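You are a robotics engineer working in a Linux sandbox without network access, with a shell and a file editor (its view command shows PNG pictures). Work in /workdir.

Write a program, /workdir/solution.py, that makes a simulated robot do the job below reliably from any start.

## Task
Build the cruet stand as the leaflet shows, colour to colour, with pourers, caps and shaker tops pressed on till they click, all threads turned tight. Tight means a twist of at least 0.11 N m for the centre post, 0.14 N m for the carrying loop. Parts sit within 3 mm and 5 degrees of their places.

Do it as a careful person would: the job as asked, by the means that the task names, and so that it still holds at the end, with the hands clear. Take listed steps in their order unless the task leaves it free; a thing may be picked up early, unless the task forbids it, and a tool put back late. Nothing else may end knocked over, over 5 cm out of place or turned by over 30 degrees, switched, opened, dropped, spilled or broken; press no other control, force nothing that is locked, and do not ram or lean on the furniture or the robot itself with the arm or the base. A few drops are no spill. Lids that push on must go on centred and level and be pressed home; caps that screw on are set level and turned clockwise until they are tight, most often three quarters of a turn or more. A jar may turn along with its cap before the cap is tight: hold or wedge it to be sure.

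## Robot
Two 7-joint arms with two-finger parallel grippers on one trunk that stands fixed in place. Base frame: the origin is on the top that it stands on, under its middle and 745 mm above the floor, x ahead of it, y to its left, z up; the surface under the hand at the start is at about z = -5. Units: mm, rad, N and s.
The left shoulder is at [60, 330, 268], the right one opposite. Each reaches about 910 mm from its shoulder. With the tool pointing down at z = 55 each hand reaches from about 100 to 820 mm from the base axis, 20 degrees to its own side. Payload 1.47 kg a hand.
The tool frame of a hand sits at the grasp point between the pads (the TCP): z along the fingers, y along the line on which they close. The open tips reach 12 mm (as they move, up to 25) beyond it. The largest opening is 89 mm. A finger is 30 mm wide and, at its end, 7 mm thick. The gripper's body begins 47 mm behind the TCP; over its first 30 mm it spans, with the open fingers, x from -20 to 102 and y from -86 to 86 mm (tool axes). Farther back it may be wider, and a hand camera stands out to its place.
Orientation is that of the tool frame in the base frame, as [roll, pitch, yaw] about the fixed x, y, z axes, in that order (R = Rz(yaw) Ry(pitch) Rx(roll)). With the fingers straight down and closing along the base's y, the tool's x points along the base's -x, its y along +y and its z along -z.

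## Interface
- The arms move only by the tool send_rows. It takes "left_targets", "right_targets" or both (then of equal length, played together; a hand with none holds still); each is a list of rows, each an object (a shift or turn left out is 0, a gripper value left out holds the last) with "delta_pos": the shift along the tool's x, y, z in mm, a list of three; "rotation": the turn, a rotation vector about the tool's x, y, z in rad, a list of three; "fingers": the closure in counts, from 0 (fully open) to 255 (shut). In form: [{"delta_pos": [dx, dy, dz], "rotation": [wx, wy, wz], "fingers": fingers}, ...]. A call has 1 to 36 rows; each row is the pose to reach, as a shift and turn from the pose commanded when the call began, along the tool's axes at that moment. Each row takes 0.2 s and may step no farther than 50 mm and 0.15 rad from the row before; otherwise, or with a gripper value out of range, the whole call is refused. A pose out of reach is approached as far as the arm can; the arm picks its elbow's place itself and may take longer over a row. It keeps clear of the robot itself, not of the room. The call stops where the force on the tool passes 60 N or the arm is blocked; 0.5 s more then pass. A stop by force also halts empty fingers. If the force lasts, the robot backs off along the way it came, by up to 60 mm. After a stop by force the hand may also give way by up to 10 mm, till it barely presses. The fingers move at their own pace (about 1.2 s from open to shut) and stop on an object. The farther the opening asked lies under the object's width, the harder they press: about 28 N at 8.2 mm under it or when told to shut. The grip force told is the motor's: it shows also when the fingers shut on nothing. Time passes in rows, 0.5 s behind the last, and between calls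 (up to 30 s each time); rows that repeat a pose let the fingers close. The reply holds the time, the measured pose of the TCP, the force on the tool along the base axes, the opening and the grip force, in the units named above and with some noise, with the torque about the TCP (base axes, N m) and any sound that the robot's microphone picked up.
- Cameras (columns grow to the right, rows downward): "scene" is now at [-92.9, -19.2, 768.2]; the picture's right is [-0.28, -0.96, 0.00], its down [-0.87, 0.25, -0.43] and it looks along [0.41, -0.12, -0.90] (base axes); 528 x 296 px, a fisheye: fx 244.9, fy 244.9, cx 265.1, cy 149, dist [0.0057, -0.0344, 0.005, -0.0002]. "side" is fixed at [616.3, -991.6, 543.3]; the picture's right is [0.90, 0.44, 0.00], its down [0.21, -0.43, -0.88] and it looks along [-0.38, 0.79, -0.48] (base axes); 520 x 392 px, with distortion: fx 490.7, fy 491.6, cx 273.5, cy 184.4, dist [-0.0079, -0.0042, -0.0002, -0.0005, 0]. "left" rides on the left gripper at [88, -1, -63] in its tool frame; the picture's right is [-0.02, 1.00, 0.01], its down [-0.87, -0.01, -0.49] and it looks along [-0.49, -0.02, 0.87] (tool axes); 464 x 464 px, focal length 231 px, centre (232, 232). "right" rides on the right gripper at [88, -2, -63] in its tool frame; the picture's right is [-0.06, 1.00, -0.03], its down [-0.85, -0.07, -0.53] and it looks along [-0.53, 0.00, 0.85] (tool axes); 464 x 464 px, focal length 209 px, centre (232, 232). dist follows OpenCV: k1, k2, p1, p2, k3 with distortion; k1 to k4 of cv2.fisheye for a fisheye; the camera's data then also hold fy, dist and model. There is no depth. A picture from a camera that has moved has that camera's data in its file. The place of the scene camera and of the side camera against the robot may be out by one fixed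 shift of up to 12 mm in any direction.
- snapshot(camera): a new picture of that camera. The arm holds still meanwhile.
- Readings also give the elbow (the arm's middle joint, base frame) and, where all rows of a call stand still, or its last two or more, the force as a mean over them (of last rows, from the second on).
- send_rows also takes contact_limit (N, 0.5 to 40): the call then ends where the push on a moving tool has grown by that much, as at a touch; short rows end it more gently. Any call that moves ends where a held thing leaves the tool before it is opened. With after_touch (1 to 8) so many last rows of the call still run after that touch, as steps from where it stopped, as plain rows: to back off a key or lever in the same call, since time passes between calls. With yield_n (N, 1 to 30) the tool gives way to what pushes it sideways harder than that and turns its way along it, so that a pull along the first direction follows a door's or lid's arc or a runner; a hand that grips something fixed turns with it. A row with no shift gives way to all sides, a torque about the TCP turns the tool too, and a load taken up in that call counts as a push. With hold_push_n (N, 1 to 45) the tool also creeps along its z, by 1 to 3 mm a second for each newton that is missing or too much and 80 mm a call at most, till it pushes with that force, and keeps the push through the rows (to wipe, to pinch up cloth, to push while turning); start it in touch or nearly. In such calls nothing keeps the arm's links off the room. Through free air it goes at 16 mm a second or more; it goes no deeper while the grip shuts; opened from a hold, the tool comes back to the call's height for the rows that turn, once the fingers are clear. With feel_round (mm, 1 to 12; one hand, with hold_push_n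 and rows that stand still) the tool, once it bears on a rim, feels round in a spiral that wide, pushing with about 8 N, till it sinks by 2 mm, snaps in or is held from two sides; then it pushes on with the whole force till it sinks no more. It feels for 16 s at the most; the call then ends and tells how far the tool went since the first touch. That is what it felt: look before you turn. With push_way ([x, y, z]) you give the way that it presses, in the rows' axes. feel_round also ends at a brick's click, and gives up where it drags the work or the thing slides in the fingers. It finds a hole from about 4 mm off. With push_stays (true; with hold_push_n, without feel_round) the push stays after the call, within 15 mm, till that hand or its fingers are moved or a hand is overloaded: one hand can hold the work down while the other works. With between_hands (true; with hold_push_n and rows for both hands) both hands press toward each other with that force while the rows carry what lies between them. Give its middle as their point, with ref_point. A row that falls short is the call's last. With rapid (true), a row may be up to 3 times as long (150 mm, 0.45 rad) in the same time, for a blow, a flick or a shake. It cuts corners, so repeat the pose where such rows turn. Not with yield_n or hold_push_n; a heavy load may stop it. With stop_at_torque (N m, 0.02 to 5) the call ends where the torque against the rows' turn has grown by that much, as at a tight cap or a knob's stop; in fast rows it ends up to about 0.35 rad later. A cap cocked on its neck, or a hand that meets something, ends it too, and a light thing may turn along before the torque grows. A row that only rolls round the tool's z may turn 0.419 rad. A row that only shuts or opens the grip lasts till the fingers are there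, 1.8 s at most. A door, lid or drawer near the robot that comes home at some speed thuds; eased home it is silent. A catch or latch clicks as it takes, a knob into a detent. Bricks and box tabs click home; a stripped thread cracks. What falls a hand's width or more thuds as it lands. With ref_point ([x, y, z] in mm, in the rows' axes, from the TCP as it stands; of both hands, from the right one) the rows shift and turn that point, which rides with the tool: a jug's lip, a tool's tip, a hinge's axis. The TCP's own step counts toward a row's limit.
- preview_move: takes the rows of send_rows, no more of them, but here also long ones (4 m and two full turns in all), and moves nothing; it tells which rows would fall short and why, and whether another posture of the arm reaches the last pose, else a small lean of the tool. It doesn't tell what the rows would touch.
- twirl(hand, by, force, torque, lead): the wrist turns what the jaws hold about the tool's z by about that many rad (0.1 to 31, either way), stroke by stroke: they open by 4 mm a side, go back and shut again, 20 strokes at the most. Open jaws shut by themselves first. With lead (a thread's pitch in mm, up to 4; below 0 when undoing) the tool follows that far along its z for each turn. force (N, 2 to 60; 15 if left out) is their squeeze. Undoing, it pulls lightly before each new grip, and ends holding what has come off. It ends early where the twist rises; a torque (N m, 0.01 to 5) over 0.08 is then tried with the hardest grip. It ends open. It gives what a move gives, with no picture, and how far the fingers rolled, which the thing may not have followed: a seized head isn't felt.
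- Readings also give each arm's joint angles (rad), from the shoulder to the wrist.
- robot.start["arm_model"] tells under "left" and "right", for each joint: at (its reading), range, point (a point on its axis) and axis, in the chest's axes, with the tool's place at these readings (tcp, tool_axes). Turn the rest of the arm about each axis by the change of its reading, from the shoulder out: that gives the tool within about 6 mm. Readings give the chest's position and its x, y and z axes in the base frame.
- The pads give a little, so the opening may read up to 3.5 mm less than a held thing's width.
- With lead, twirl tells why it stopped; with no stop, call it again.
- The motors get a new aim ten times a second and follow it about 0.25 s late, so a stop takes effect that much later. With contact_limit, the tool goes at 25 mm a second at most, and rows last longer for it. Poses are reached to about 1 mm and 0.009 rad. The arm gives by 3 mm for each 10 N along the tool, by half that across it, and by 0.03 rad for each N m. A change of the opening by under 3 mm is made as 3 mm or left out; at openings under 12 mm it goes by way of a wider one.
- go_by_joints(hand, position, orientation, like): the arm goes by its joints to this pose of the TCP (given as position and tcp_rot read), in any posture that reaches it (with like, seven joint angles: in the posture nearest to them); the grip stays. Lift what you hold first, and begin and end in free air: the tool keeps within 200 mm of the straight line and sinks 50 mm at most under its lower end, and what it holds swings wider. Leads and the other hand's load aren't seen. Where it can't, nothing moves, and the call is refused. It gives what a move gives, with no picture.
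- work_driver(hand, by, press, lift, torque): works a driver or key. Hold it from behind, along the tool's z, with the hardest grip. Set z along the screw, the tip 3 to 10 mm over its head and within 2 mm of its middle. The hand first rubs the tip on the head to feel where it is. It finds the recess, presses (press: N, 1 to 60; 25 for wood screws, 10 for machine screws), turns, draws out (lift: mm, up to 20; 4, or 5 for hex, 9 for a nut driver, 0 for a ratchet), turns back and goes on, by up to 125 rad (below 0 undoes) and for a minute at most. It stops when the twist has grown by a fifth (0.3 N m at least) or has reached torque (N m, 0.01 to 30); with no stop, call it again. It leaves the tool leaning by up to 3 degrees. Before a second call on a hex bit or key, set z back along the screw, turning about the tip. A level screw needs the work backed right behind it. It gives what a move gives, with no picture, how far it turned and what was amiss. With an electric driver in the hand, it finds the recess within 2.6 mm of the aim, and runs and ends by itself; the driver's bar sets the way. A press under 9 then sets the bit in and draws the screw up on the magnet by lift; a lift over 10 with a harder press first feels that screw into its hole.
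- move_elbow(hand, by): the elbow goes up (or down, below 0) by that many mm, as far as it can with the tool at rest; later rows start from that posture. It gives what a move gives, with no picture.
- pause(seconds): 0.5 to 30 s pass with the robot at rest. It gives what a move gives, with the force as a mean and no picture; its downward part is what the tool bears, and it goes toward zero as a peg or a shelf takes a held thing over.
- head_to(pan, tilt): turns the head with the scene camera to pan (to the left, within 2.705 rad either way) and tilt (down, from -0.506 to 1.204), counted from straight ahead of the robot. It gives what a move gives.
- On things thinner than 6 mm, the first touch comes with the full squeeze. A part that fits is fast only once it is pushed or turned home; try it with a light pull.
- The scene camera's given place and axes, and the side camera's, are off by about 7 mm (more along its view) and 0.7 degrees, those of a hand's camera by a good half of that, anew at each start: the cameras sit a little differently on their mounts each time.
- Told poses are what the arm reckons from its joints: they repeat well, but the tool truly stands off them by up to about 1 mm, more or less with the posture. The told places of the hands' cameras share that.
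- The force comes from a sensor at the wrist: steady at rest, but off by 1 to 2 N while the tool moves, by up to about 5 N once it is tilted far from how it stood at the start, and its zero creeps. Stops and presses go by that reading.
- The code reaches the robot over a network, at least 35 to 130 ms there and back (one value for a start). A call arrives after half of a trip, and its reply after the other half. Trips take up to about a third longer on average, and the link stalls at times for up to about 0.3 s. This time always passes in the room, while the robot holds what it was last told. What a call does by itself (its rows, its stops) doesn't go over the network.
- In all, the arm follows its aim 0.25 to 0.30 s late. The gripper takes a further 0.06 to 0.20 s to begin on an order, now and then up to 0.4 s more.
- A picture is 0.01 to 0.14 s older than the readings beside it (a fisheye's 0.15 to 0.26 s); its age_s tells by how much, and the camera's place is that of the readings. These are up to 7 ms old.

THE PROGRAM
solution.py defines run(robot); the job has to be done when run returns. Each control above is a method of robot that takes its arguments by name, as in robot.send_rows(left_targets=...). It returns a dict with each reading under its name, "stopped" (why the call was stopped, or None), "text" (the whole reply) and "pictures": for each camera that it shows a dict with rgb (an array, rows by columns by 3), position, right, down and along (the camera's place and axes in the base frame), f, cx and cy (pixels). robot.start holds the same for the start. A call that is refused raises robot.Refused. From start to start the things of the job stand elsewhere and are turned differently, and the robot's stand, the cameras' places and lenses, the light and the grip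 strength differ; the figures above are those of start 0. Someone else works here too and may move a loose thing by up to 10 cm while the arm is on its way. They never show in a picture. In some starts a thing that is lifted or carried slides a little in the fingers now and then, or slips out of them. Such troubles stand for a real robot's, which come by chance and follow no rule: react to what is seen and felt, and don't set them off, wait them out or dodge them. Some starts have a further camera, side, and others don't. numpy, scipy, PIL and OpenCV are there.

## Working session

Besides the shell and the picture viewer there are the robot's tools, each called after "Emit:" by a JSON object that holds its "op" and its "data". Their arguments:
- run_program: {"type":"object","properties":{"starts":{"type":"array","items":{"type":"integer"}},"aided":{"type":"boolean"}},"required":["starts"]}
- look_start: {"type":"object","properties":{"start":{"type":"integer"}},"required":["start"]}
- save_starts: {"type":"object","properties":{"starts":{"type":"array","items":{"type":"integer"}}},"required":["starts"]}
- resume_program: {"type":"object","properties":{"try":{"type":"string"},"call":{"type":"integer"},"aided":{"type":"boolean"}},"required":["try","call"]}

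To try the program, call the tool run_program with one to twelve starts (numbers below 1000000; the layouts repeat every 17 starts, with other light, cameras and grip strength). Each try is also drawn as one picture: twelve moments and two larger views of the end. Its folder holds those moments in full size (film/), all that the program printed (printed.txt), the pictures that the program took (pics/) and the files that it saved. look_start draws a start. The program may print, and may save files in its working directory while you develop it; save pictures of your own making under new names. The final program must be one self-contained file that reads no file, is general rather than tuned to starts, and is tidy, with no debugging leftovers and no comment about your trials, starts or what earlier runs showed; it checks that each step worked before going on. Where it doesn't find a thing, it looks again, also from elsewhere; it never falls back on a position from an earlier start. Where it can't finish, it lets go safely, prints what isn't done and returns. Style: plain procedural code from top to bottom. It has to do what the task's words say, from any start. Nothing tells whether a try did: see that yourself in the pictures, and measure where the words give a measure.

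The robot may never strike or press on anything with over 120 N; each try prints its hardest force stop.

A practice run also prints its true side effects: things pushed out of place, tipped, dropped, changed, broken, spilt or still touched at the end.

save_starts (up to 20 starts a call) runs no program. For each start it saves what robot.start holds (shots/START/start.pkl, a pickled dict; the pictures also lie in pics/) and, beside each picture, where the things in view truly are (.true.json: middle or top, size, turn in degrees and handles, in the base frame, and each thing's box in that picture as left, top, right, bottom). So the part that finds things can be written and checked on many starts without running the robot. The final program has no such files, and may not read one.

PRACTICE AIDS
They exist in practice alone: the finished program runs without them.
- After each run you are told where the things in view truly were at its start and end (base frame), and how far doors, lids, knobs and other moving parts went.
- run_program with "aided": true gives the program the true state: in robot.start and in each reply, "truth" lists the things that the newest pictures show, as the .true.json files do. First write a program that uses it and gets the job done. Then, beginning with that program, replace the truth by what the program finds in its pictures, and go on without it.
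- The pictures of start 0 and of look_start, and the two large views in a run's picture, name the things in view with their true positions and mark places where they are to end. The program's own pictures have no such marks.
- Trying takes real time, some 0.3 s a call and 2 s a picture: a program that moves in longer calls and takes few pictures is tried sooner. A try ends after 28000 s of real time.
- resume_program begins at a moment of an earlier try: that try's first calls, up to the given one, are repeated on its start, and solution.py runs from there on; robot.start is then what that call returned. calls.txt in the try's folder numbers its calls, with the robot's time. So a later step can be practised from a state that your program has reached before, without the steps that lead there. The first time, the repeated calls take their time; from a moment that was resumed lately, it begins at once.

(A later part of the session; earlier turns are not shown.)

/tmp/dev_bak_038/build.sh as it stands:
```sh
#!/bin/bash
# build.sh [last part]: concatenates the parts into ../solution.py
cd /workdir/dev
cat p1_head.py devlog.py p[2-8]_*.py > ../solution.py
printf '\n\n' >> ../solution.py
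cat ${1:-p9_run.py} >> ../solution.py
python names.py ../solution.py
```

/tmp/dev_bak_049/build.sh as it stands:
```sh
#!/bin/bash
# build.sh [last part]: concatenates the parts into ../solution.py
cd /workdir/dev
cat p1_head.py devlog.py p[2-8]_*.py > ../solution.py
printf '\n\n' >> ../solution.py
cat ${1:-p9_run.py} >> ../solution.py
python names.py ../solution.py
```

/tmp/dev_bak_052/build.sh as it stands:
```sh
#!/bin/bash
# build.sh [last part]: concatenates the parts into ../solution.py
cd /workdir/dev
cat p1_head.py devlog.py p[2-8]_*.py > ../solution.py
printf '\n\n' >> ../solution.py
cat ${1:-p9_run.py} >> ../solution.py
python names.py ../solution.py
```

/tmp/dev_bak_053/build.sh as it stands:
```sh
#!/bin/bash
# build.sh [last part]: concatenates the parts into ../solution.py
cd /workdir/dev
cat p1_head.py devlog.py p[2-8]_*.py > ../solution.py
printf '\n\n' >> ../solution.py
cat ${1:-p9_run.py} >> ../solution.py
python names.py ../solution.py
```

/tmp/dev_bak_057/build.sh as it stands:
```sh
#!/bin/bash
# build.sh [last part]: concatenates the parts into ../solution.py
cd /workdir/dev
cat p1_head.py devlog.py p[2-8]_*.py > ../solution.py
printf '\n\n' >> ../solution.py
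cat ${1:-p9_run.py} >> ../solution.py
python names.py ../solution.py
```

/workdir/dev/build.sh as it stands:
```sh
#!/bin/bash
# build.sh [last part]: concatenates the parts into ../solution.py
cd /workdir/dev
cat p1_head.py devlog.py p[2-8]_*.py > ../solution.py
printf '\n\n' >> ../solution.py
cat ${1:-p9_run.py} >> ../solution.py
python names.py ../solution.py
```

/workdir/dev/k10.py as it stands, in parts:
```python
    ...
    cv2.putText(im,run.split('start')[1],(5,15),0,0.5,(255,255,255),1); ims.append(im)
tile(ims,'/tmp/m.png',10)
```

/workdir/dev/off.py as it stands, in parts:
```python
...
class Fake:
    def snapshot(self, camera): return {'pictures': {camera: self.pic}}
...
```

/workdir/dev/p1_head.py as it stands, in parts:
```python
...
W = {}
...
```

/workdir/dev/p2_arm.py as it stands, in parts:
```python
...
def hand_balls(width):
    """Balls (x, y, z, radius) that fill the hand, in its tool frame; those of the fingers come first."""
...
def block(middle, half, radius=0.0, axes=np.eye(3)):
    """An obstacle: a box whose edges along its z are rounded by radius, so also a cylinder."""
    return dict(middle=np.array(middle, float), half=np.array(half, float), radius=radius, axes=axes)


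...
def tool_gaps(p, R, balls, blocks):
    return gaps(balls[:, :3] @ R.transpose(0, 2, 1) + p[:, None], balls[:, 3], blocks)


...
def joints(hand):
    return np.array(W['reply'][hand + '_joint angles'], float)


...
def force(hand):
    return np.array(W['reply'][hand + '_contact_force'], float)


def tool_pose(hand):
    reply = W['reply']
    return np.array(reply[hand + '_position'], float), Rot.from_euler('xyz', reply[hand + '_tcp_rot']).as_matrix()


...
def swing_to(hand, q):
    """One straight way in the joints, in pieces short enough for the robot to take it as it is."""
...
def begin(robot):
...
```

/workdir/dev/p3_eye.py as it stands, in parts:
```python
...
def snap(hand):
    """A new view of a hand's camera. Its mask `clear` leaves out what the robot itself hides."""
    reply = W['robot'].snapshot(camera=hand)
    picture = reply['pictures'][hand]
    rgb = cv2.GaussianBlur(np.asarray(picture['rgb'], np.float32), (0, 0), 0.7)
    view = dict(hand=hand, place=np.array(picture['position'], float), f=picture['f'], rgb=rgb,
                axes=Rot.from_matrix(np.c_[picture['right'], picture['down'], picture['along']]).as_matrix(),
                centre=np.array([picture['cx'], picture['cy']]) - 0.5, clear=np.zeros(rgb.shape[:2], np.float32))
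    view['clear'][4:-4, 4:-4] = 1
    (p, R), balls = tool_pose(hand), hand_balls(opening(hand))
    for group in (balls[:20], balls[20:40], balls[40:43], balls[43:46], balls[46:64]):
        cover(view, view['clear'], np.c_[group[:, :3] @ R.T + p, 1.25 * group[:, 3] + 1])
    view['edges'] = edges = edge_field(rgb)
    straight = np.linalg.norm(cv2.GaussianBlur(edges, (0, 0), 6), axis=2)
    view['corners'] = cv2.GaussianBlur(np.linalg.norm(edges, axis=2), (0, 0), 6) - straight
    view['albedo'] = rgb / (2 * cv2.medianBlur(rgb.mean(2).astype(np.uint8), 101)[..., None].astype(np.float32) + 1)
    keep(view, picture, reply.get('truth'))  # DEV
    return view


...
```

```bash
cd /workdir; ls runs/059_start424/pics | grep png | sort -n | awk -F_ '$1>520 && $1<760' | tr '\n' ' '; echo; sed -n '560,680p' runs/059_start424/calls.txt | awk '{printf "%s:%s:%s ", $1,$2,substr($4,1,2)}'
```

```text
523_right.png 525_right.png 528_right.png 532_right.png 534_right.png 543_right.png 546_right.png 548_right.png 552_left.png 554_left.png 557_left.png 561_left.png 564_left.png 573_left.png 576_left.png 578_left.png 581_right.png 585_right.png 587_right.png 589_right.png 591_right.png 593_right.png 595_right.png 598_left.png 600_left.png 602_left.png 604_left.png 607_right.png 609_right.png 611_right.png 613_right.png 616_left.png 618_left.png 621_left.png 623_left.png 626_right.png 628_right.png 630_right.png 632_right.png 635_left.png 637_left.png 639_left.png 641_left.png 644_right.png 646_right.png 649_right.png 651_right.png 653_right.png 658_right.png 669_right.png 673_right.png 675_right.png 679_right.png 683_right.png 689_right.png 698_right.png 701_right.png 704_right.png 707_right.png 709_right.png 713_right.png 717_right.png 724_right.png 732_right.png 735_right.png 737_right.png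 741_right.png 743_right.png 746_right.png 750_right.png 756_right.png 
560:964.4:go 561:964.4:sn 562:967.3:go 563:967.4:sn 564:969.1:go 565:970.9:go 566:971.0:sn 567:973.0:go 568:973.0:sn 569:975.5:go 570:975.5:sn 571:977.8:go 572:977.8:sn 573:982.6:go 574:984.5:go 575:984.5:sn 576:986.7:go 577:986.8:sn 578:989.1:go 579:989.1:sn 580:990.6:go 581:990.7:sn 582:992.4:go 583:994.7:go 584:994.8:sn 585:996.4:go 586:996.4:sn 587:998.7:go 588:998.8:sn 589:1000.1:go 590:1000.2:sn 591:1005.2:go 592:1007.8:go 593:1007.9:sn 594:1010.8:go 595:1010.9:sn 596:1015.2:go 597:1018.0:go 598:1018.0:sn 599:1021.0:go 600:1021.1:sn 601:1022.0:go 602:1022.0:sn 603:1029.0:se 604:1033.6:go 605:1035.2:go 606:1035.2:sn 607:1037.6:se 608:1039.0:se 609:1040.0:se 610:1042.1:go 611:1043.7:go 612:1046.1:go 613:1048.9:se 614:1050.6:se 615:1051.4:se 616:1052.6:se 617:1052.6:sn 618:1055.3:go 619:1057.2:go 620:1058.7:se 621:1058.8:sn 622:1060.9:go 623:1061.0:sn 624:1063.4:se 625:1065.1:go 626:1067.5:go 627:1067.6:sn 628:1070.0:se 629:1071.3:se 630:1072.3:se 631:1072.4:sn 632:1074.6:go 633:1075.8:go 634:1077.1:go 635:1078.3:go 636:1079.5:go 637:1079.6:sn 638:1080.4:se 639:1083.3:se 640:1084.4:se 641:1085.1:se 642:1086.2:se 643:1087.0:se 644:1088.1:se 645:1088.2:sn 646:1089.8:go 647:1091.3:se 648:1091.4:sn 649:1093.5:go 650:1095.9:go 651:1096.0:sn 652:1099.0:go 653:1101.0:go 654:1101.1:sn 655:1102.9:go 656:1102.9:sn 657:1105.3:se 658:1108.1:go 659:1111.3:go 660:1111.3:sn 661:1113.7:se 662:1115.1:se 663:1116.1:se 664:1116.1:sn 665:1118.2:go 666:1119.8:go 667:1121.5:go 668:1122.7:go 669:1123.9:go 670:1125.2:go 671:1125.3:sn 672:1126.1:se 673:1129.0:se 674:1130.1:se 675:1130.8:se 676:1131.8:se 677:1132.6:se 678:1133.7:se 679:1133.8:sn 680:1136.0:go 
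```

View /workdir/runs/059_start424/film.png

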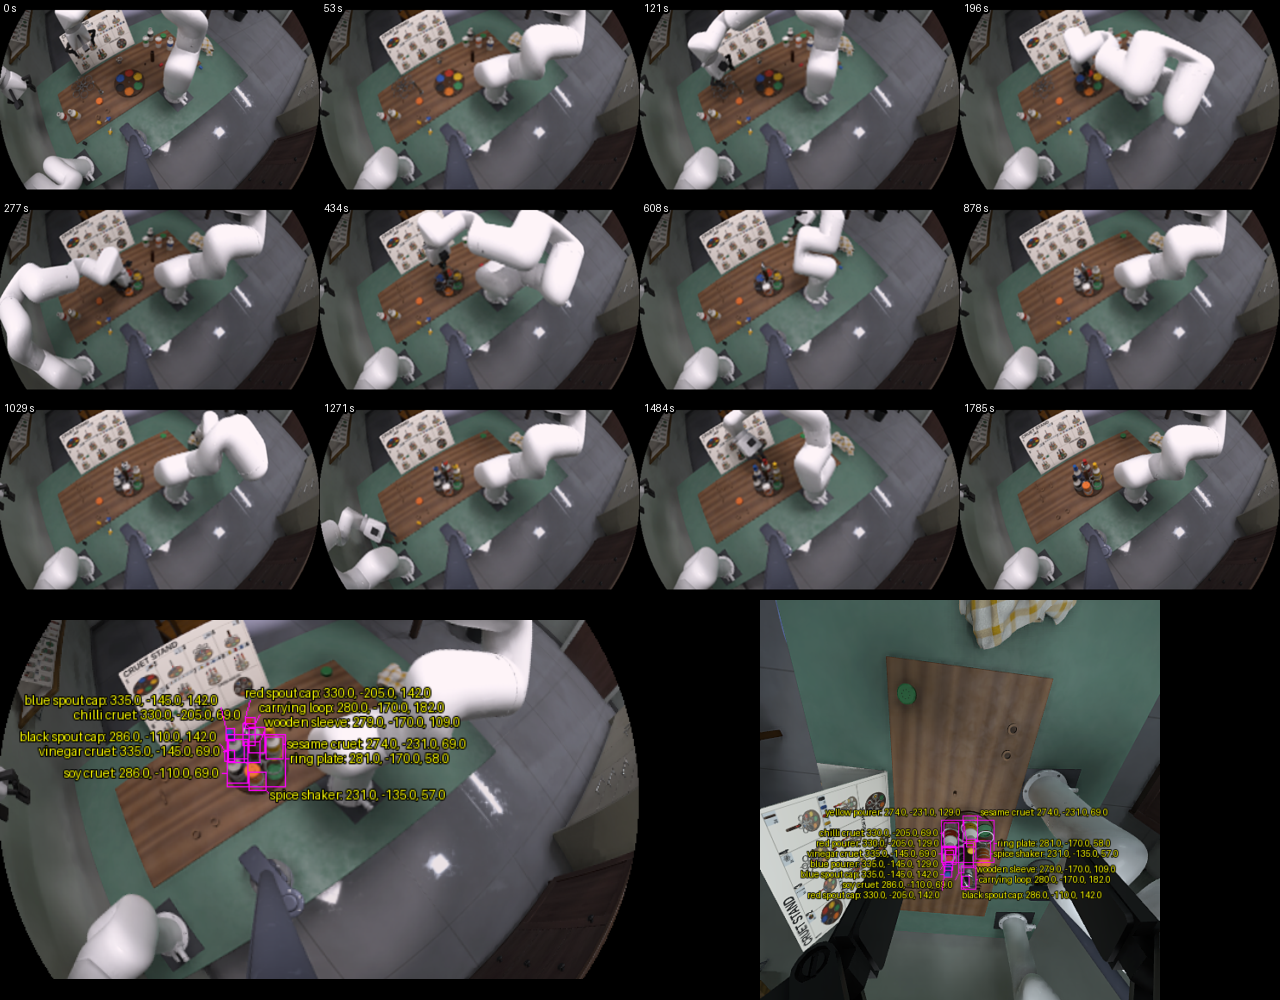

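```bash
cd /workdir; awk '$2>500 && $2<720 {printf "%s:%s:%s ", $1,$2,substr($4,1,2)}' runs/059_start424/calls.txt; echo; ls runs/059_start424/pics | grep png | sort -n | awk -F_ '$1>290 && $1<420' | tr '\n' ' '; cat dev/mont.py
```

```text
259:500.2:go 260:501.7:se 261:506.3:se 262:508.1:se 263:511.9:go 264:513.5:se 265:518.0:se 266:519.8:se 267:523.6:go 268:525.4:se 269:526.8:se 270:528.4:se 271:530.5:se 272:531.5:se 273:532.5:se 274:533.4:se 275:534.4:se 276:535.4:se 277:537.8:se 278:538.5:se 279:539.9:se 280:541.4:go 281:542.6:go 282:544.1:se 283:544.2:sn 284:545.9:go 285:547.3:go 286:547.4:sn 287:551.8:go 288:551.8:sn 289:554.7:go 290:554.7:sn 291:556.8:se 292:558.3:go 293:558.3:sn 294:560.9:se 295:562.6:se 296:563.6:se 297:563.6:sn 298:565.7:go 299:567.7:go 300:568.8:go 301:568.9:sn 302:569.7:se 303:577.4:se 304:578.4:se 305:579.3:se 306:580.1:se 307:581.2:se 308:581.3:sn 309:582.5:go 310:584.1:se 311:584.1:sn 312:586.3:go 313:587.7:go 314:587.7:sn 315:591.2:go 316:591.2:sn 317:593.3:go 318:594.5:go 319:594.6:sn 320:607.9:se 321:609.8:go 322:611.6:go 323:611.6:sn 324:614.2:se 325:615.6:se 326:616.6:se 327:618.2:go 328:620.8:go 329:624.3:se 330:625.3:se 331:626.0:se 332:627.2:se 333:627.3:sn 334:630.3:go 335:632.5:go 336:635.1:go 337:635.1:sn 338:637.4:go 339:637.4:sn 340:639.6:se 341:640.7:go 342:640.8:sn 343:643.4:go 344:644.8:se 345:644.8:sn 346:647.2:go 347:647.2:sn 348:654.5:go 349:654.6:sn 350:658.2:go 351:658.2:sn 352:663.0:go 353:663.0:sn 354:667.6:go 355:669.2:go 356:670.7:se 357:670.8:sn 358:672.4:go 359:672.4:sn 360:674.6:go 361:674.7:sn 362:678.0:go 363:678.1:sn 364:679.9:go 365:681.8:go 366:681.8:sn 367:684.7:go 368:684.8:sn 369:687.2:go 370:687.2:sn 371:688.5:go 372:688.6:sn 373:694.4:go 374:696.4:go 375:696.4:sn 376:698.7:go 377:698.7:sn 378:701.3:go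 379:701.3:sn 380:704.2:go 381:704.3:sn 382:706.8:go 383:708.6:go 384:708.7:sn 385:710.7:go 386:710.7:sn 387:712.5:go 388:712.5:sn 389:714.7:go 390:714.8:sn 391:719.1:go 
323_right.png 326_right.png 328_right.png 330_right.png 333_right.png 337_right.png 342_right.png 349_right.png 352_right.png 355_right.png 357_right.png 360_right.png 365_right.png 375_right.png 379_left.png 381_left.png 385_left.png 388_left.png 390_left.png 392_left.png 394_left.png 396_left.png 400_right.png 402_right.png 405_right.png 407_right.png 410_left.png 412_left.png 414_left.png 416_left.png 419_right.png import sys, pickle, cv2, numpy as np
# usage: mont.py out cols scale [rot] files...
out, cols, sc = sys.argv[1], int(sys.argv[2]), float(sys.argv[3])
fs = sys.argv[4:]; rot=False; crop=None
if fs[0]=='rot': rot=True; fs=fs[1:]
if fs[0].startswith('crop='): crop=list(map(int,fs[0][5:].split(','))); fs=fs[1:]
ims=[]
for f in fs:
    im = pickle.load(open(f,'rb'))['rgb'][:,:,::-1].copy() if f.endswith('pkl') else cv2.imread(f)
    if crop: im=im[crop[1]:crop[3],crop[0]:crop[2]]
    if rot: im=im[::-1,::-1].copy()
    im=cv2.resize(im,None,fx=sc,fy=sc,interpolation=cv2.INTER_CUBIC)
    cv2.putText(im,f.split('/')[-1][:-4],(4,14),0,0.5,(0,255,255),1)
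    ims.append(im)
H=max(i.shape[0] for i in ims); W=max(i.shape[1] for i in ims)
ims=[np.pad(i,((0,H-i.shape[0]),(0,W-i.shape[1]),(0,0))) for i in ims]
while len(ims)%cols: ims.append(np.zeros_like(ims[0]))
cv2.imwrite(out,np.vstack([np.hstack(ims[i:i+cols]) for i in range(0,len(ims),cols)]))
```

```bash
cd /workdir/dev; cat > pc.py <<'EOF'
# pc.py RUN first last [cols scale]: the program's pictures between two call numbers, labelled by call and time
import sys,glob,os,cv2,numpy as np
d='/workdir/runs/'+sys.argv[1]
pics=sorted([f for f in glob.glob(d+'/pics/*.png') if not os.path.basename(f).startswith('000')],key=lambda f:int(os.path.basename(f).split('_')[0]))
calls=[l.split() for l in open(d+'/calls.txt') if 'snapshot' in l]
print(len(pics),len(calls))
cols=int(sys.argv[4]) if len(sys.argv)>4 else 4; sc=float(sys.argv[5]) if len(sys.argv)>5 else 0.8
ims=[]
for f,c in zip(pics,calls):
    if int(sys.argv[2])<=int(c[0])<=int(sys.argv[3]):
        im=cv2.imread(f); im=(255*(im/255.)**0.75).astype(np.uint8)[::-1,::-1]; im=cv2.resize(im,None,fx=sc,fy=sc,interpolation=cv2.INTER_AREA)
        cv2.putText(im,'%s t%s %s'%(c[0],c[1],os.path.basename(f)[:-4]),(4,14),0,0.5,(0,255,255),1); ims.append(im)
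while len(ims)%cols: ims.append(0*ims[0])
cv2.imwrite('/tmp/m.png',np.vstack([np.hstack(ims[i:i+cols]) for i in range(0,len(ims),cols)]))
EOF
python pc.py 059_start424 314 351
```

```text
329 329
```

View /tmp/m.png

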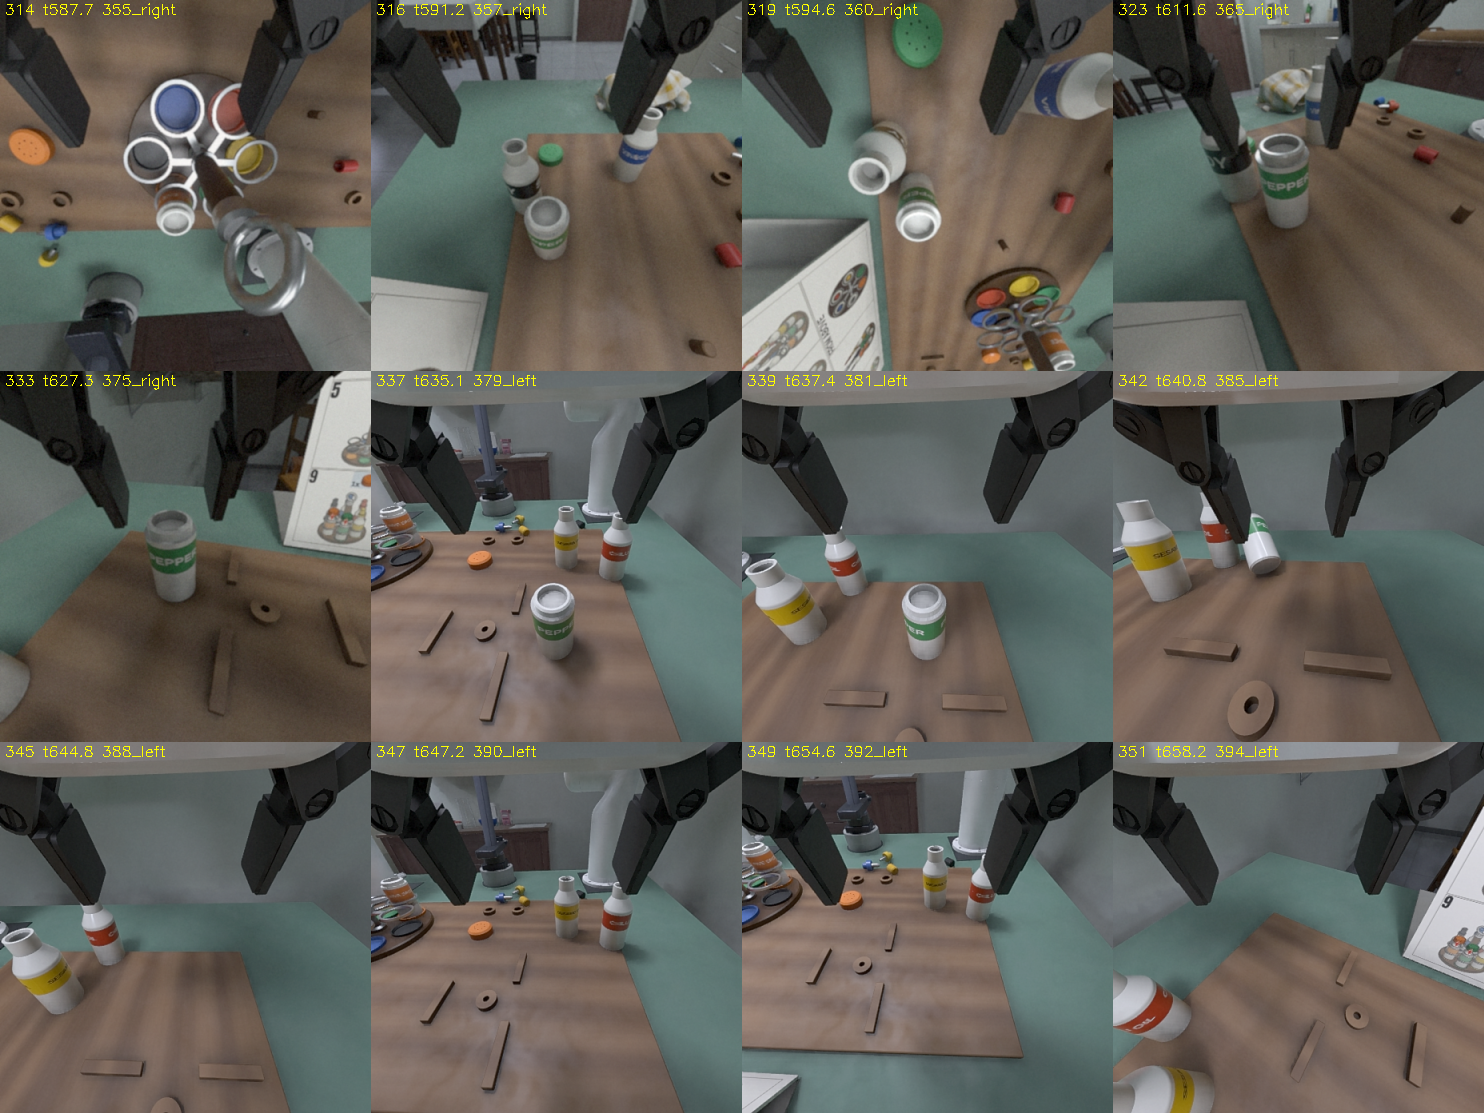

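```bash
cd /workdir/dev; for n in 381 385; do cat ../runs/059_start424/pics/${n}_left.json; echo; done; cat res.sh; cat > ../solution.py <<'EOF'
def run(robot):
    s = robot.start
    print({k: s[k] for k in s if k.startswith('left_') or k == 't'})
    for _ in range(3):
        r = robot.snapshot(camera='left')
        print([t for t in r['truth'] if 'pepper' in t['name']])
        robot.pause(seconds=0.5)
EOF
```

```text
{"position": [465.1, 51.8, 202.9], "right": [-0.9973, 0.0662, 0.0317], "down": [0.0643, 0.5815, 0.811], "along": [0.0353, 0.8109, -0.5842], "f": 215.6, "cx": 232.0, "cy": 232.0, "age_s": 0.039}
{"position": [478.2, 25.0, 125.8], "right": [-0.9986, -0.0349, 0.0414], "down": [0.0219, 0.4401, 0.8977], "along": [-0.0495, 0.8973, -0.4386], "f": 215.6, "cx": 232.0, "cy": 232.0, "age_s": 0.031}
#!/bin/bash
# res.sh RUN SNAP 'python statements': dev build that resumes there; prints the call number
(sed '/^def run(/,$d' p9_run.py; cat devres.py; printf '\n\ndef run(robot):\n    resume(robot, "%s", %s)\n' $1 $2; echo "$3" | sed 's/^/    /') > /tmp/last.py; ./build.sh /tmp/last.py
grep snapshot ../runs/$1/calls.txt | sed -n "$2p"
```

Emit:
{"op": "resume_program", "data": {"try": "059_start424", "call": 340, "aided": true}}

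```text
start 424: the program ran to its end; ended at 643 s after 6 calls; force stops 0; side effects: none; picture: runs/060_start424/film.png
truly, at the start (base frame, mm): ring plate middle [461.0, 69.0, 20.0], turned 46.0 degrees; wooden sleeve middle [311.0, -376.0, 51.0], turned 161.0 degrees; soy cruet middle [465.0, -487.0, 57.0], turned 105.0 degrees; vinegar cruet middle [315.0, -526.0, 57.0], turned -11.0 degrees; chilli cruet middle [354.0, 260.0, 57.0], turned 112.0 degrees; sesame cruet middle [317.0, 189.0, 57.0], turned 104.0 degrees; pepper shaker middle [440.0, -427.0, 45.0], turned -27.0 degrees; spice shaker middle [380.0, -485.0, 45.0], turned 44.0 degrees; centre post middle [344.0, -9.0, 78.0], turned 82.0 degrees; carrying loop middle [455.0, -220.0, 15.0], turned 63.0 degrees; black spout cap middle [162.0, 242.0, 7.0], turned 121.0 degrees; blue pourer middle [180.0, 51.0, 19.0], turned -97.0 degrees; blue spout cap middle [78.0, -575.0, 7.0], turned 99.0 degrees; red pourer middle [125.0, -522.0, 19.0], turned 139.0 degrees; red spout cap middle [246.0, -390.0, 16.0], turned -106.0 degrees; yellow pourer middle [121.0, 78.0, 11.0], turned 136.0 degrees
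truly, at the end (base frame, mm): ring plate middle [280.0, -170.0, 58.0], turned -35.0 degrees; wooden sleeve middle [279.0, -170.0, 109.0], turned -159.0 degrees; soy cruet middle [465.0, -487.0, 57.0], turned 104.0 degrees; vinegar cruet middle [315.0, -526.0, 57.0], turned -11.0 degrees; chilli cruet middle [354.0, 260.0, 57.0], turned 112.0 degrees; sesame cruet middle [318.0, 189.0, 57.0], turned 104.0 degrees; pepper shaker middle [463.0, 161.0, 45.0], turned 110.0 degrees; spice shaker middle [231.0, -134.0, 57.0], turned 144.0 degrees; centre post middle [280.0, -170.0, 90.0], turned 30.0 degrees; carrying loop middle [280.0, -170.0, 182.0], turned -35.0 degrees; black pourer middle [186.0, -680.0, 10.0], turned 120.0 degrees; black spout cap middle [162.0, 242.0, 7.0], turned 121.0 degrees; blue pourer middle [177.0, 51.0, 18.0], turned -179.0 degrees; blue spout cap middle [78.0, -575.0, 7.0], turned 99.0 degrees; red pourer middle [124.0, -524.0, 18.0], turned -130.0 degrees; red spout cap middle [244.0, -390.0, 15.0], turned 180.0 degrees
{'t': 639.6, 'left_position': [463.0, 156.1, 172.1], 'left_tcp_rot': [3.14, 0.353, -1.569], 'left_contact_force': [0.7, 0.2, -0.6], 'left_mean force': [0.73, 0.16, -0.56], 'left_wrist_torque': [0.01, 0.1, 0.02], 'left_width': 52.0, 'left_grip_force': 0.1, 'left_joint angles': [0.471, 0.101, 0.082, 2.082, -0.332, 1.173, -0.852], 'left_elbow': [130.8, 288.9, 553.9]}
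[{'name': 'pepper shaker', 'centre': [463.0, 161.0, 45.0], 'size': [40.0, 40.0, 78.0], 'yaw': 110.0, 'tilt': 0, 'foot_top_z': [6.0, 84.0]}]
[{'name': 'pepper shaker', 'centre': [463.0, 161.0, 45.0], 'size': [40.0, 40.0, 78.0], 'yaw': 110.0, 'tilt': 0, 'foot_top_z': [6.0, 84.0]}]
[{'name': 'pepper shaker', 'centre': [463.0, 161.0, 45.0], 'size': [40.0, 40.0, 78.0], 'yaw': 110.0, 'tilt': 0, 'foot_top_z': [6.0, 84.0]}]
```

Emit:
{"op": "resume_program", "data": {"try": "059_start424", "call": 341, "aided": true}}

```text
start 424: the program ran to its end; ended at 644 s after 6 calls; force stops 0; side effects: cruets pepper broken; picture: runs/061_start424/film.png
truly, at the start (base frame, mm): ring plate middle [461.0, 69.0, 20.0], turned 46.0 degrees; wooden sleeve middle [311.0, -376.0, 51.0], turned 161.0 degrees; soy cruet middle [465.0, -487.0, 57.0], turned 105.0 degrees; vinegar cruet middle [315.0, -526.0, 57.0], turned -11.0 degrees; chilli cruet middle [354.0, 260.0, 57.0], turned 112.0 degrees; sesame cruet middle [317.0, 189.0, 57.0], turned 104.0 degrees; pepper shaker middle [440.0, -427.0, 45.0], turned -27.0 degrees; spice shaker middle [380.0, -485.0, 45.0], turned 44.0 degrees; centre post middle [344.0, -9.0, 78.0], turned 82.0 degrees; carrying loop middle [455.0, -220.0, 15.0], turned 63.0 degrees; black spout cap middle [162.0, 242.0, 7.0], turned 121.0 degrees; blue pourer middle [180.0, 51.0, 19.0], turned -97.0 degrees; blue spout cap middle [78.0, -575.0, 7.0], turned 99.0 degrees; red pourer middle [125.0, -522.0, 19.0], turned 139.0 degrees; red spout cap middle [246.0, -390.0, 16.0], turned -106.0 degrees; yellow pourer middle [121.0, 78.0, 11.0], turned 136.0 degrees
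truly, at the end (base frame, mm): ring plate middle [280.0, -170.0, 58.0], turned -35.0 degrees; wooden sleeve middle [279.0, -170.0, 109.0], turned -159.0 degrees; soy cruet middle [465.0, -487.0, 57.0], turned 104.0 degrees; vinegar cruet middle [315.0, -526.0, 57.0], turned -11.0 degrees; chilli cruet middle [354.0, 260.0, 57.0], turned 112.0 degrees; sesame cruet middle [318.0, 189.0, 57.0], turned 104.0 degrees; pepper shaker middle [7327.0, -7926.0, -60749.0], turned 22.0 degrees; spice shaker middle [231.0, -134.0, 57.0], turned 144.0 degrees; centre post middle [280.0, -170.0, 90.0], turned 30.0 degrees; carrying loop middle [280.0, -170.0, 182.0], turned -35.0 degrees; black pourer middle [186.0, -680.0, 10.0], turned 120.0 degrees; black spout cap middle [162.0, 242.0, 7.0], turned 121.0 degrees; blue pourer middle [177.0, 51.0, 18.0], turned -179.0 degrees; blue spout cap middle [78.0, -575.0, 7.0], turned 99.0 degrees; red pourer middle [124.0, -524.0, 18.0], turned -130.0 degrees; red spout cap middle [244.0, -390.0, 15.0], turned 180.0 degrees
{'t': 640.7, 'left_position': [466.0, 132.4, 113.0], 'left_tcp_rot': [3.14, 0.524, -1.477], 'left_contact_force': [0.5, -0.3, 0.2], 'left_wrist_torque': [0.02, 0.08, 0.02], 'left_width': 52.0, 'left_grip_force': 0.0, 'left_joint angles': [0.548, 0.351, 0.096, 1.941, -0.433, 1.255, -0.611], 'left_elbow': [185.1, 247.9, 525.1]}
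[{'name': 'pepper shaker', 'centre': [408.0, 251.0, 40.0], 'size': [40.0, 40.0, 78.0], 'yaw': 85.0, 'tilt': 65, 'foot_top_z': [1.0, 78.0]}]
[{'name': 'pepper shaker', 'centre': [534.0, 355.0, 18.0], 'size': [40.0, 40.0, 78.0], 'yaw': -149.0, 'tilt': 90, 'foot_top_z': [-5.0, 42.0]}]
[{'name': 'pepper shaker', 'centre': [647.0, 422.0, 18.0], 'size': [40.0, 40.0, 78.0], 'yaw': -149.0, 'tilt': 90, 'foot_top_z': [-3.0, 40.0]}]
```

```bash
cd /workdir/dev; cat > /tmp/last.py <<'EOF'
def run(robot):
    begin(robot)
    q0, q1 = joints('left'), np.array([0.548, 0.351, 0.096, 1.941, -0.433, 1.255, -0.611])
    for t in np.linspace(0.125, 1, 8):
        swing_to('left', q0 + t * (q1 - q0))
        s = [x for x in robot.snapshot(camera='left')['truth'] if 'pepper' in x['name']][0]
        p, R = tool_pose('left')
        gap = tool_gaps(p[None], R[None], hand_balls(52), [block([463, 161, 45], [0, 0, 39], 20)]).min()
        print(W['reply']['t'], p, force('left'), 'gap', round(gap, 1), s['centre'], s['tilt'], [l for l in W['reply']['text'].split('\n') if l.startswith('heard')])
EOF
./build.sh /tmp/last.py | cut -c1-200
```

```text
unused: ['set_in', 'put_down', 'take', 'inspect', 'align_plate', 'screw_on', 'spare_goals', 'find_again', '_copy', 'check_grip', 'press_on', 'survey']
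```

Emit:
{"op": "resume_program", "data": {"try": "059_start424", "call": 340, "aided": true}}

```text
start 424: the program ran to its end; ended at 647 s after 16 calls; force stops 0; side effects: cruets pepper broken; picture: runs/062_start424/film.png
truly, at the start (base frame, mm): ring plate middle [461.0, 69.0, 20.0], turned 46.0 degrees; wooden sleeve middle [311.0, -376.0, 51.0], turned 161.0 degrees; soy cruet middle [465.0, -487.0, 57.0], turned 105.0 degrees; vinegar cruet middle [315.0, -526.0, 57.0], turned -11.0 degrees; chilli cruet middle [354.0, 260.0, 57.0], turned 112.0 degrees; sesame cruet middle [317.0, 189.0, 57.0], turned 104.0 degrees; pepper shaker middle [440.0, -427.0, 45.0], turned -27.0 degrees; spice shaker middle [380.0, -485.0, 45.0], turned 44.0 degrees; centre post middle [344.0, -9.0, 78.0], turned 82.0 degrees; carrying loop middle [455.0, -220.0, 15.0], turned 63.0 degrees; black spout cap middle [162.0, 242.0, 7.0], turned 121.0 degrees; blue pourer middle [180.0, 51.0, 19.0], turned -97.0 degrees; blue spout cap middle [78.0, -575.0, 7.0], turned 99.0 degrees; red pourer middle [125.0, -522.0, 19.0], turned 139.0 degrees; red spout cap middle [246.0, -390.0, 16.0], turned -106.0 degrees; yellow pourer middle [121.0, 78.0, 11.0], turned 136.0 degrees
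truly, at the end (base frame, mm): ring plate middle [280.0, -170.0, 58.0], turned -35.0 degrees; wooden sleeve middle [279.0, -170.0, 109.0], turned -159.0 degrees; soy cruet middle [465.0, -487.0, 57.0], turned 104.0 degrees; vinegar cruet middle [315.0, -526.0, 57.0], turned -11.0 degrees; chilli cruet middle [354.0, 260.0, 57.0], turned 112.0 degrees; sesame cruet middle [318.0, 189.0, 57.0], turned 104.0 degrees; pepper shaker middle [7334.0, -7918.0, -60723.0], turned 29.0 degrees; spice shaker middle [231.0, -134.0, 57.0], turned 144.0 degrees; centre post middle [280.0, -170.0, 90.0], turned 30.0 degrees; carrying loop middle [280.0, -170.0, 182.0], turned -35.0 degrees; black pourer middle [186.0, -680.0, 10.0], turned 120.0 degrees; black spout cap middle [162.0, 242.0, 7.0], turned 121.0 degrees; blue pourer middle [177.0, 51.0, 18.0], turned -179.0 degrees; blue spout cap middle [78.0, -575.0, 7.0], turned 99.0 degrees; red pourer middle [124.0, -524.0, 18.0], turned -130.0 degrees; red spout cap middle [244.0, -390.0, 15.0], turned 180.0 degrees
640.5 [463.7 154.1 165.3] [ 0.1  0.5 -0.1] gap 40.0 [463.0, 161.0, 45.0] 0 []
641.3 [464.5 150.9 158.1] [-0.1  0.1  0.3] gap 40.0 [430.0, 214.0, 48.0] 12 []
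642.2 [465.3 147.8 151. ] [ 0.5 -0.1  0.1] gap 40.0 [416.0, 274.0, 25.0] 100 []
643.0 [465.5 144.7 143.5] [ 0.7 -0.2 -0.2] gap 36.3 [500.0, 331.0, 18.0] 90 []
643.9 [465.7 141.7 136.4] [ 1.  -0.1 -0.4] gap 30.3 [621.0, 410.0, 18.0] 90 []
645.5 [466.5 138.2 128.6] [ 0.8 -0.3  0.1] gap 24.7 [7334.0, -7918.0, -60723.0] 61 ['heard: crash']
646.4 [466.5 135.  120.8] [ 0.2 -0.4  0.1] gap 19.9 [7334.0, -7918.0, -60723.0] 61 []
647.2 [466.7 132.5 113.4] [-0.1  0.2 -0.7] gap 15.8 [7334.0, -7918.0, -60723.0] 61 []
```

```bash
cd /workdir; cp /tmp/solution_058.py solution.py; awk '$2>700 && $2<1300 {printf "%s:%s:%s ", $1,int($2),substr($4,1,2)}' runs/059_start418/calls.txt
```

```text
398:702:go 399:703:go 400:703:sn 401:704:se 402:711:se 403:712:se 404:713:se 405:714:se 406:715:se 407:715:sn 408:717:go 409:718:se 410:718:sn 411:720:go 412:722:go 413:722:sn 414:726:go 415:727:go 416:727:sn 417:732:go 418:732:sn 419:757:go 420:757:sn 421:759:go 422:759:sn 423:783:go 424:783:sn 425:785:go 426:785:sn 427:809:go 428:809:sn 429:811:go 430:811:sn 431:835:go 432:835:sn 433:837:go 434:837:sn 435:862:go 436:862:sn 437:863:go 438:864:sn 439:889:go 440:889:sn 441:891:go 442:891:sn 443:893:se 444:894:go 445:894:sn 446:897:se 447:899:se 448:900:se 449:900:sn 450:902:go 451:902:sn 452:903:se 453:911:se 454:912:se 455:913:se 456:913:se 457:915:se 458:915:sn 459:916:go 460:918:se 461:918:sn 462:921:go 463:922:go 464:922:sn 465:925:go 466:927:go 467:927:sn 468:928:go 469:930:go 470:930:sn 471:932:se 472:933:go 473:933:sn 474:937:se 475:938:se 476:939:se 477:939:sn 478:942:go 479:944:go 480:944:sn 481:945:se 482:952:se 483:953:se 484:955:se 485:955:se 486:957:se 487:957:sn 488:958:go 489:959:se 490:959:sn 491:962:go 492:962:sn 493:966:go 494:968:go 495:968:sn 496:969:go 497:972:go 498:972:sn 499:1004:go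 500:1004:sn 501:1007:go 502:1010:go 503:1010:sn 504:1034:go 505:1034:sn 506:1036:go 507:1036:sn 508:1066:go 509:1067:sn 510:1068:go 511:1068:sn 512:1099:go 513:1099:sn 514:1101:go 515:1101:sn 516:1132:go 517:1132:sn 518:1134:go 519:1134:sn 520:1166:go 521:1169:go 522:1169:sn 523:1171:go 524:1171:sn 525:1174:se 526:1175:go 527:1179:go 528:1179:sn 529:1181:se 530:1183:se 531:1184:se 532:1184:sn 533:1185:go 534:1186:go 535:1187:go 536:1189:go 537:1191:go 538:1191:sn 539:1192:se 540:1195:se 541:1196:se 542:1197:se 543:1198:se 544:1198:se 545:1199:se 546:1200:se 547:1201:se 548:1202:se 549:1203:se 550:1203:sn 551:1206:go 552:1208:se 553:1208:sn 554:1209:go 555:1211:go 556:1211:sn 557:1215:go 558:1217:go 559:1217:sn 560:1219:go 561:1219:sn 562:1223:se 563:1226:go 564:1226:sn 565:1229:se 566:1230:se 567:1231:se 568:1231:sn 569:1232:go 570:1234:go 571:1236:go 572:1236:sn 573:1236:se 574:1239:se 575:1241:se 576:1241:se 577:1242:se 578:1243:se 579:1244:se 580:1244:sn 581:1247:go 582:1248:se 583:1249:sn 584:1250:go 585:1253:go 586:1253:sn 587:1256:go 588:1256:sn 589:1259:go 590:1259:sn 591:1261:se 592:1266:go 593:1266:sn 594:1268:se 595:1270:se 596:1271:se 597:1271:sn 598:1272:go 599:1274:go 600:1275:go 601:1275:sn 602:1276:se 603:1279:se 604:1280:se 605:1281:se 606:1282:se 607:1282:se 608:1283:se 609:1284:se 610:1285:se 611:1286:se 612:1287:se 613:1287:sn 614:1289:go 615:1290:se 616:1290:sn 617:1292:go 618:1292:sn 619:1296:go 620:1299:go 621:1299:sn 
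```

View /workdir/runs/059_start418/film.png

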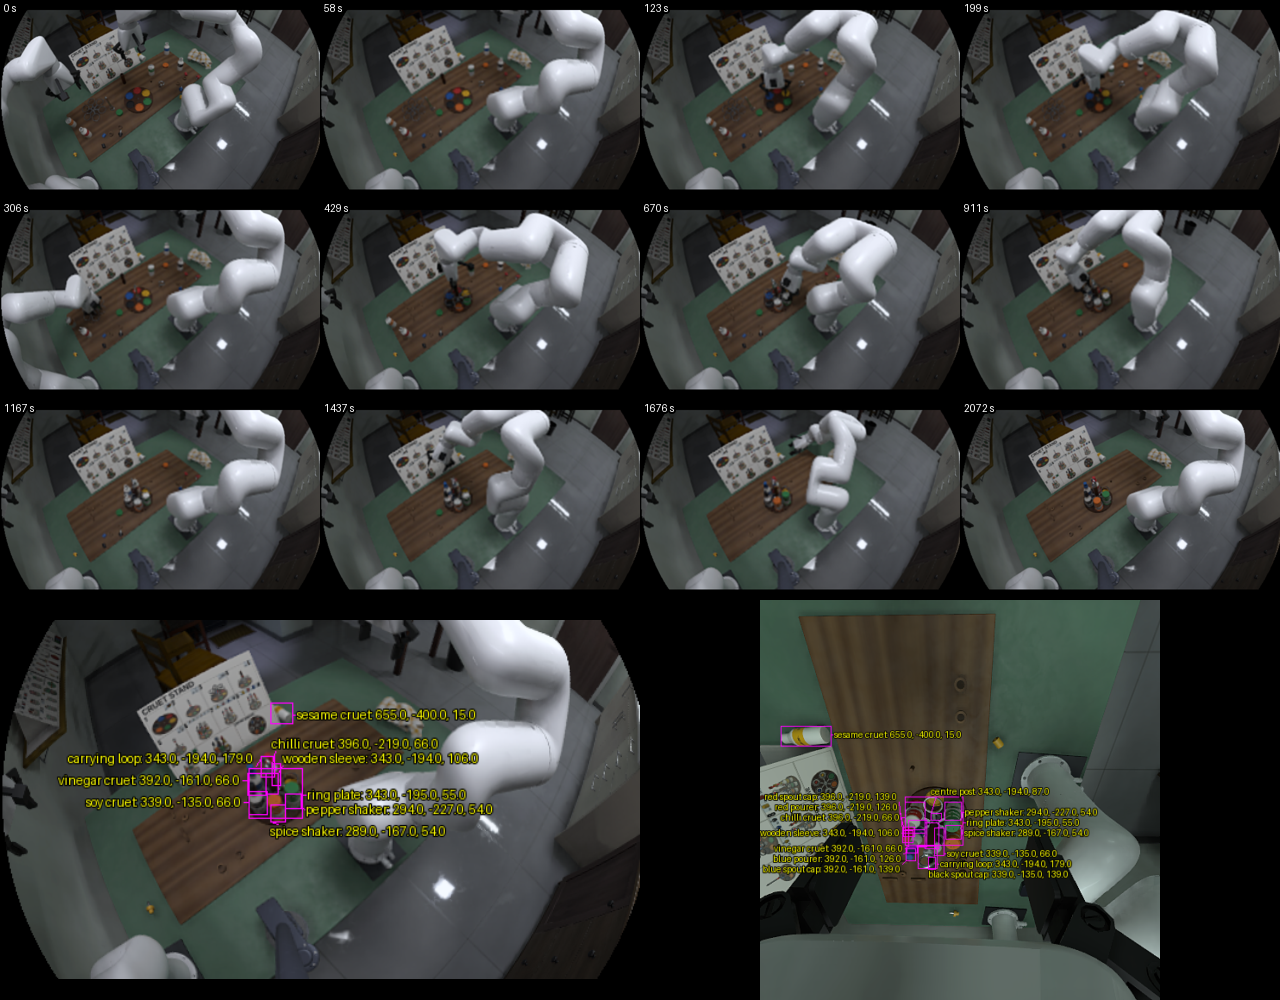

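```bash
cd /workdir/dev; ./build.sh; cat off.py | head -90; python pc.py 059_start418 416 422 4 0.9; grep -a "leaflet\|yellow cruet" ../runs/049_start146/log.txt | cut -c1-220 | head -20; cp /tmp/solution_058.py /tmp/keep.py
```

```text
unused: ['_copy']
# offline harness: loads the program's parts and replays saved pictures
import pickle, glob, os, sys, time
os.chdir('/workdir/dev')
for _f in ['p1_head.py', 'p2_arm.py'] + sorted(glob.glob('p[3-9]*.py')):
    exec(compile(open(_f).read(), _f, 'exec'))
from truth import truth
RIMS = KINDS['base']['shape']
np.set_printoptions(suppress=True, linewidth=220, precision=2)
def log(*a): print(*[round(float(x), 2) if isinstance(x, (float, np.floating)) else x for x in a])
def log_reply(*a): pass
def keep(*a, **k): pass
class Fake:
    def snapshot(self, camera): return {'pictures': {camera: self.pic}}
def boot(s):
    r = Fake(); r.start = pickle.load(open(f'/workdir/shots/{s}/start.pkl', 'rb')); begin(r)
def old_view(f):
    p = pickle.load(open(f, 'rb')); W['robot'].pic = p; rep = dict(W['reply']); W['reply'] = rep
    for h in HANDS:
        if 'q' in p:
            tcp, axes = forward(h, p['q'][h])[:2]
            rep[h + '_joint angles'] = p['q'][h]; rep[h + '_position'] = tcp[0]; rep[h + '_tcp_rot'] = Rot.from_matrix(axes[0]).as_euler('xyz')
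    h = p['cam']
    rep[h + '_position'] = p['tcp']; rep[h + '_tcp_rot'] = Rot.from_matrix(p['R']).as_euler('xyz'); rep[h + '_width'] = p.get('width', 88.8)
    return snap(h)
def tile(ims, out, cols):
    ims = list(ims); H = max(i.shape[0] for i in ims); Wd = max(i.shape[1] for i in ims)
    ims = [np.pad(i, ((0, H - i.shape[0]), (0, Wd - i.shape[1]), (0, 0))) for i in ims]
    while len(ims) % cols: ims.append(np.zeros_like(ims[0]))
    cv2.imwrite(out, np.vstack([np.hstack(ims[i:i + cols]) for i in range(0, len(ims), cols)]))
def u8(im, g=1.0): return np.ascontiguousarray(np.clip(im[..., ::-1] * g, 0, 255).astype(np.uint8))
def overlay(shape, p, R, views, size=240, gain=1.4, margin=1.25):
    ims = []
    for v in views:
        X, T, outer = outline(shape, (camera(v)[0] - p) @ R); px = project(v, X @ R.T + p); c = (px.max(0) + px.min(0)) / 2
        s = size / max(30, np.ptp(px, axis=0).max() * margin)
        M = np.array([[s, 0, size / 2 - c[0] * s], [0, s, size / 2 - c[1] * s]])
        im = cv2.warpAffine(u8(v['rgb'], gain), M, (size, size), flags=cv2.INTER_CUBIC)
        for q, ou in zip(px * s + M[:, 2], outer): cv2.circle(im, tuple(np.round(q * 4).astype(int)), 3, (0, 255, 0) if ou else (255, 0, 255), -1, cv2.LINE_AA, 2)
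        ims.append(np.ascontiguousarray(im[::-1, ::-1]))
    return ims
def cal0():
    W['mount']['right']=np.array([-0.84,2.08,1.18,.9,.16,.23])/[1,1,1,200,200,200];W['mount']['left']=np.array([-2.38,2.57,2.52,2.05,-1.01,-1.03])/[1,1,1,200,200,200]
    W['board']=(np.array([285.7,-157.2,19.9]),turn(UP,np.radians(3.5)))
TN={'post':'centre post','plate':'ring plate','sleeve':'wooden sleeve','loop':'carrying loop','black cruet':'soy cruet','blue cruet':'vinegar cruet','red cruet':'chilli cruet','yellow cruet':'sesame cruet','green shaker':'pepper shaker','orange shaker':'spice shaker'}
def terr(T,name,p,R):
    t=T.get(TN.get(name,name.replace(' cap',' spout cap')))
    return np.nan if t is None else np.linalg.norm((p+KINDS[kind_of(name)]['height']/2*R[:,2]-t['centre'])[:2])
class Run:
    def __init__(self, d):
        self.d = d = d if '/' in d else sorted(glob.glob(f'/workdir/runs/{d}' if '_' in d else f'/workdir/runs/*_start{d}'))[-1]
        self.s = int(d.split('start')[-1].split('_')[0]); self.meta = [None]
        with open(d + '/views.pkl', 'rb') as f:
            while True:
                try: self.meta.append(pickle.load(f))
                except EOFError: break
        pics = sorted(glob.glob(d + '/pics/*_left.png') + glob.glob(d + '/pics/*_right.png'), key=lambda f: int(os.path.basename(f).split('_')[0]))
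        self.pics = [None] + pics[-(len(self.meta) - 1):]
        boot(self.s if os.path.exists(f'/workdir/shots/{self.s}/start.pkl') else 0)
    def state(self, n):
        import copy
        W.update(copy.deepcopy(self.meta[n]['state'])); W['leaflet'] = W.pop('fixtures', W['leaflet']); W['cloth'] = W.pop('cloths', W['cloth'])
    def view(self, n):
        m = self.meta[n]; keepr = W['reply']; W['reply'] = m['state']['reply']
        W['robot'].pic = dict(m['picture'], rgb=cv2.imread(self.pics[n])[:, :, ::-1]); v = snap(m['hand']); W['reply'] = keepr; v['n'] = n
        return v
    def views(self, ns): return [self.view(n) for n in ns]
227 227
[62.2 58] leaflet 8
[62.2 135] found yellow cruet 0.36 [ 625.79 -433.81   15.84] [0.99 0.11 0.  ] [0.28, 0.24, 0.21, 0.2, 0.14]
[62.2 304] found yellow cruet 0.36 [ 625.79 -433.81   15.84] [0.99 0.11 0.  ] [0.24, 0.2, 0.14, 0.14, 0.11]
[686.1 971] == yellow cruet 0
[686.1 971] grip yellow cruet None None
[696.2 978] measured yellow cruet 0.0 0.62 0.0 [ 617.38 -436.85   16.62] [ 0.99  0.14 -0.  ] [-8.6  -1.52  0.7 ] [82, 83]
[696.2 978] grip yellow cruet ('right', 85, 0.0, 10.8, 13.6, 15.1) [-0.46  1.25  0.33  0.53  0.12  1.7  -0.46]
[696.2 979] grip yellow cruet ('right', -20, 0.0, 0.0, 1.5, 2.0) [0.63 0.45 0.08 1.67 0.12 1.34 0.4 ]
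[696.2 979] grip yellow cruet ('right', 85, 0.0, 10.8, 13.6, 16.7) [-0.46  1.25  0.33  0.53  0.12  1.7  -0.46]
[696.2 980] grip yellow cruet ('right', 60, 0.0, 3.0, 4.9, 6.0) [ 0.99  0.36  0.14  2.03 -0.64  1.04 -0.84]
[696.2 981] grip yellow cruet ('right', -45, 0.0, 1.0, 4.1, 6.3) [ 1.02  0.11  0.09  2.53 -1.58  0.63  2.38]
[696.2 981] grip yellow cruet ('right', 60, 0.0, 3.0, 4.8, 5.8) [ 0.9   0.66  0.13  1.52 -0.3   1.46 -0.35]
[696.2 982] grip yellow cruet ('right', -45, 0.0, 1.0, 6.2, 8.1) [ 0.99  0.04 -0.14  2.57  2.6   0.28 -2.76]
[696.2 983] grip yellow cruet ('right', 60, 0.0, 3.2, 5.0, 6.2) [0.7  0.72 0.14 1.4  0.03 1.53 0.23]
[696.2 984] grip yellow cruet ('right', 60, 0.0, 3.0, 5.4, 6.5) [ 0.97  0.76  0.14  1.42 -0.75  1.   -1.33]
[696.2 984] grip yellow cruet ('right', 60, 0.0, 3.0, 5.6, 6.9) [ 0.85  0.53  0.04  1.92 -0.72  0.25 -2.2 ]
[696.2 985] grip yellow cruet ('right', 75, 0.0, 4.0, 7.6, 8.7) [ 1.01  1.18 -0.1   0.57 -0.12  1.54 -0.96]
[696.2 986] grip yellow cruet ('right', -45, 0.0, 1.0, 3.9, 4.7) [ 0.63  0.55  0.16  1.9   1.41  0.42 -2.01]
[696.2 986] grip yellow cruet ('right', 85, 0.0, 10.8, 13.6, 15.2) [-0.46  1.25  0.33  0.53  0.12  1.7  -0.46]
[708.8 993] grip yellow cruet ('right', 85, 0.0, 10.8, 13.6, 15.1)
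```

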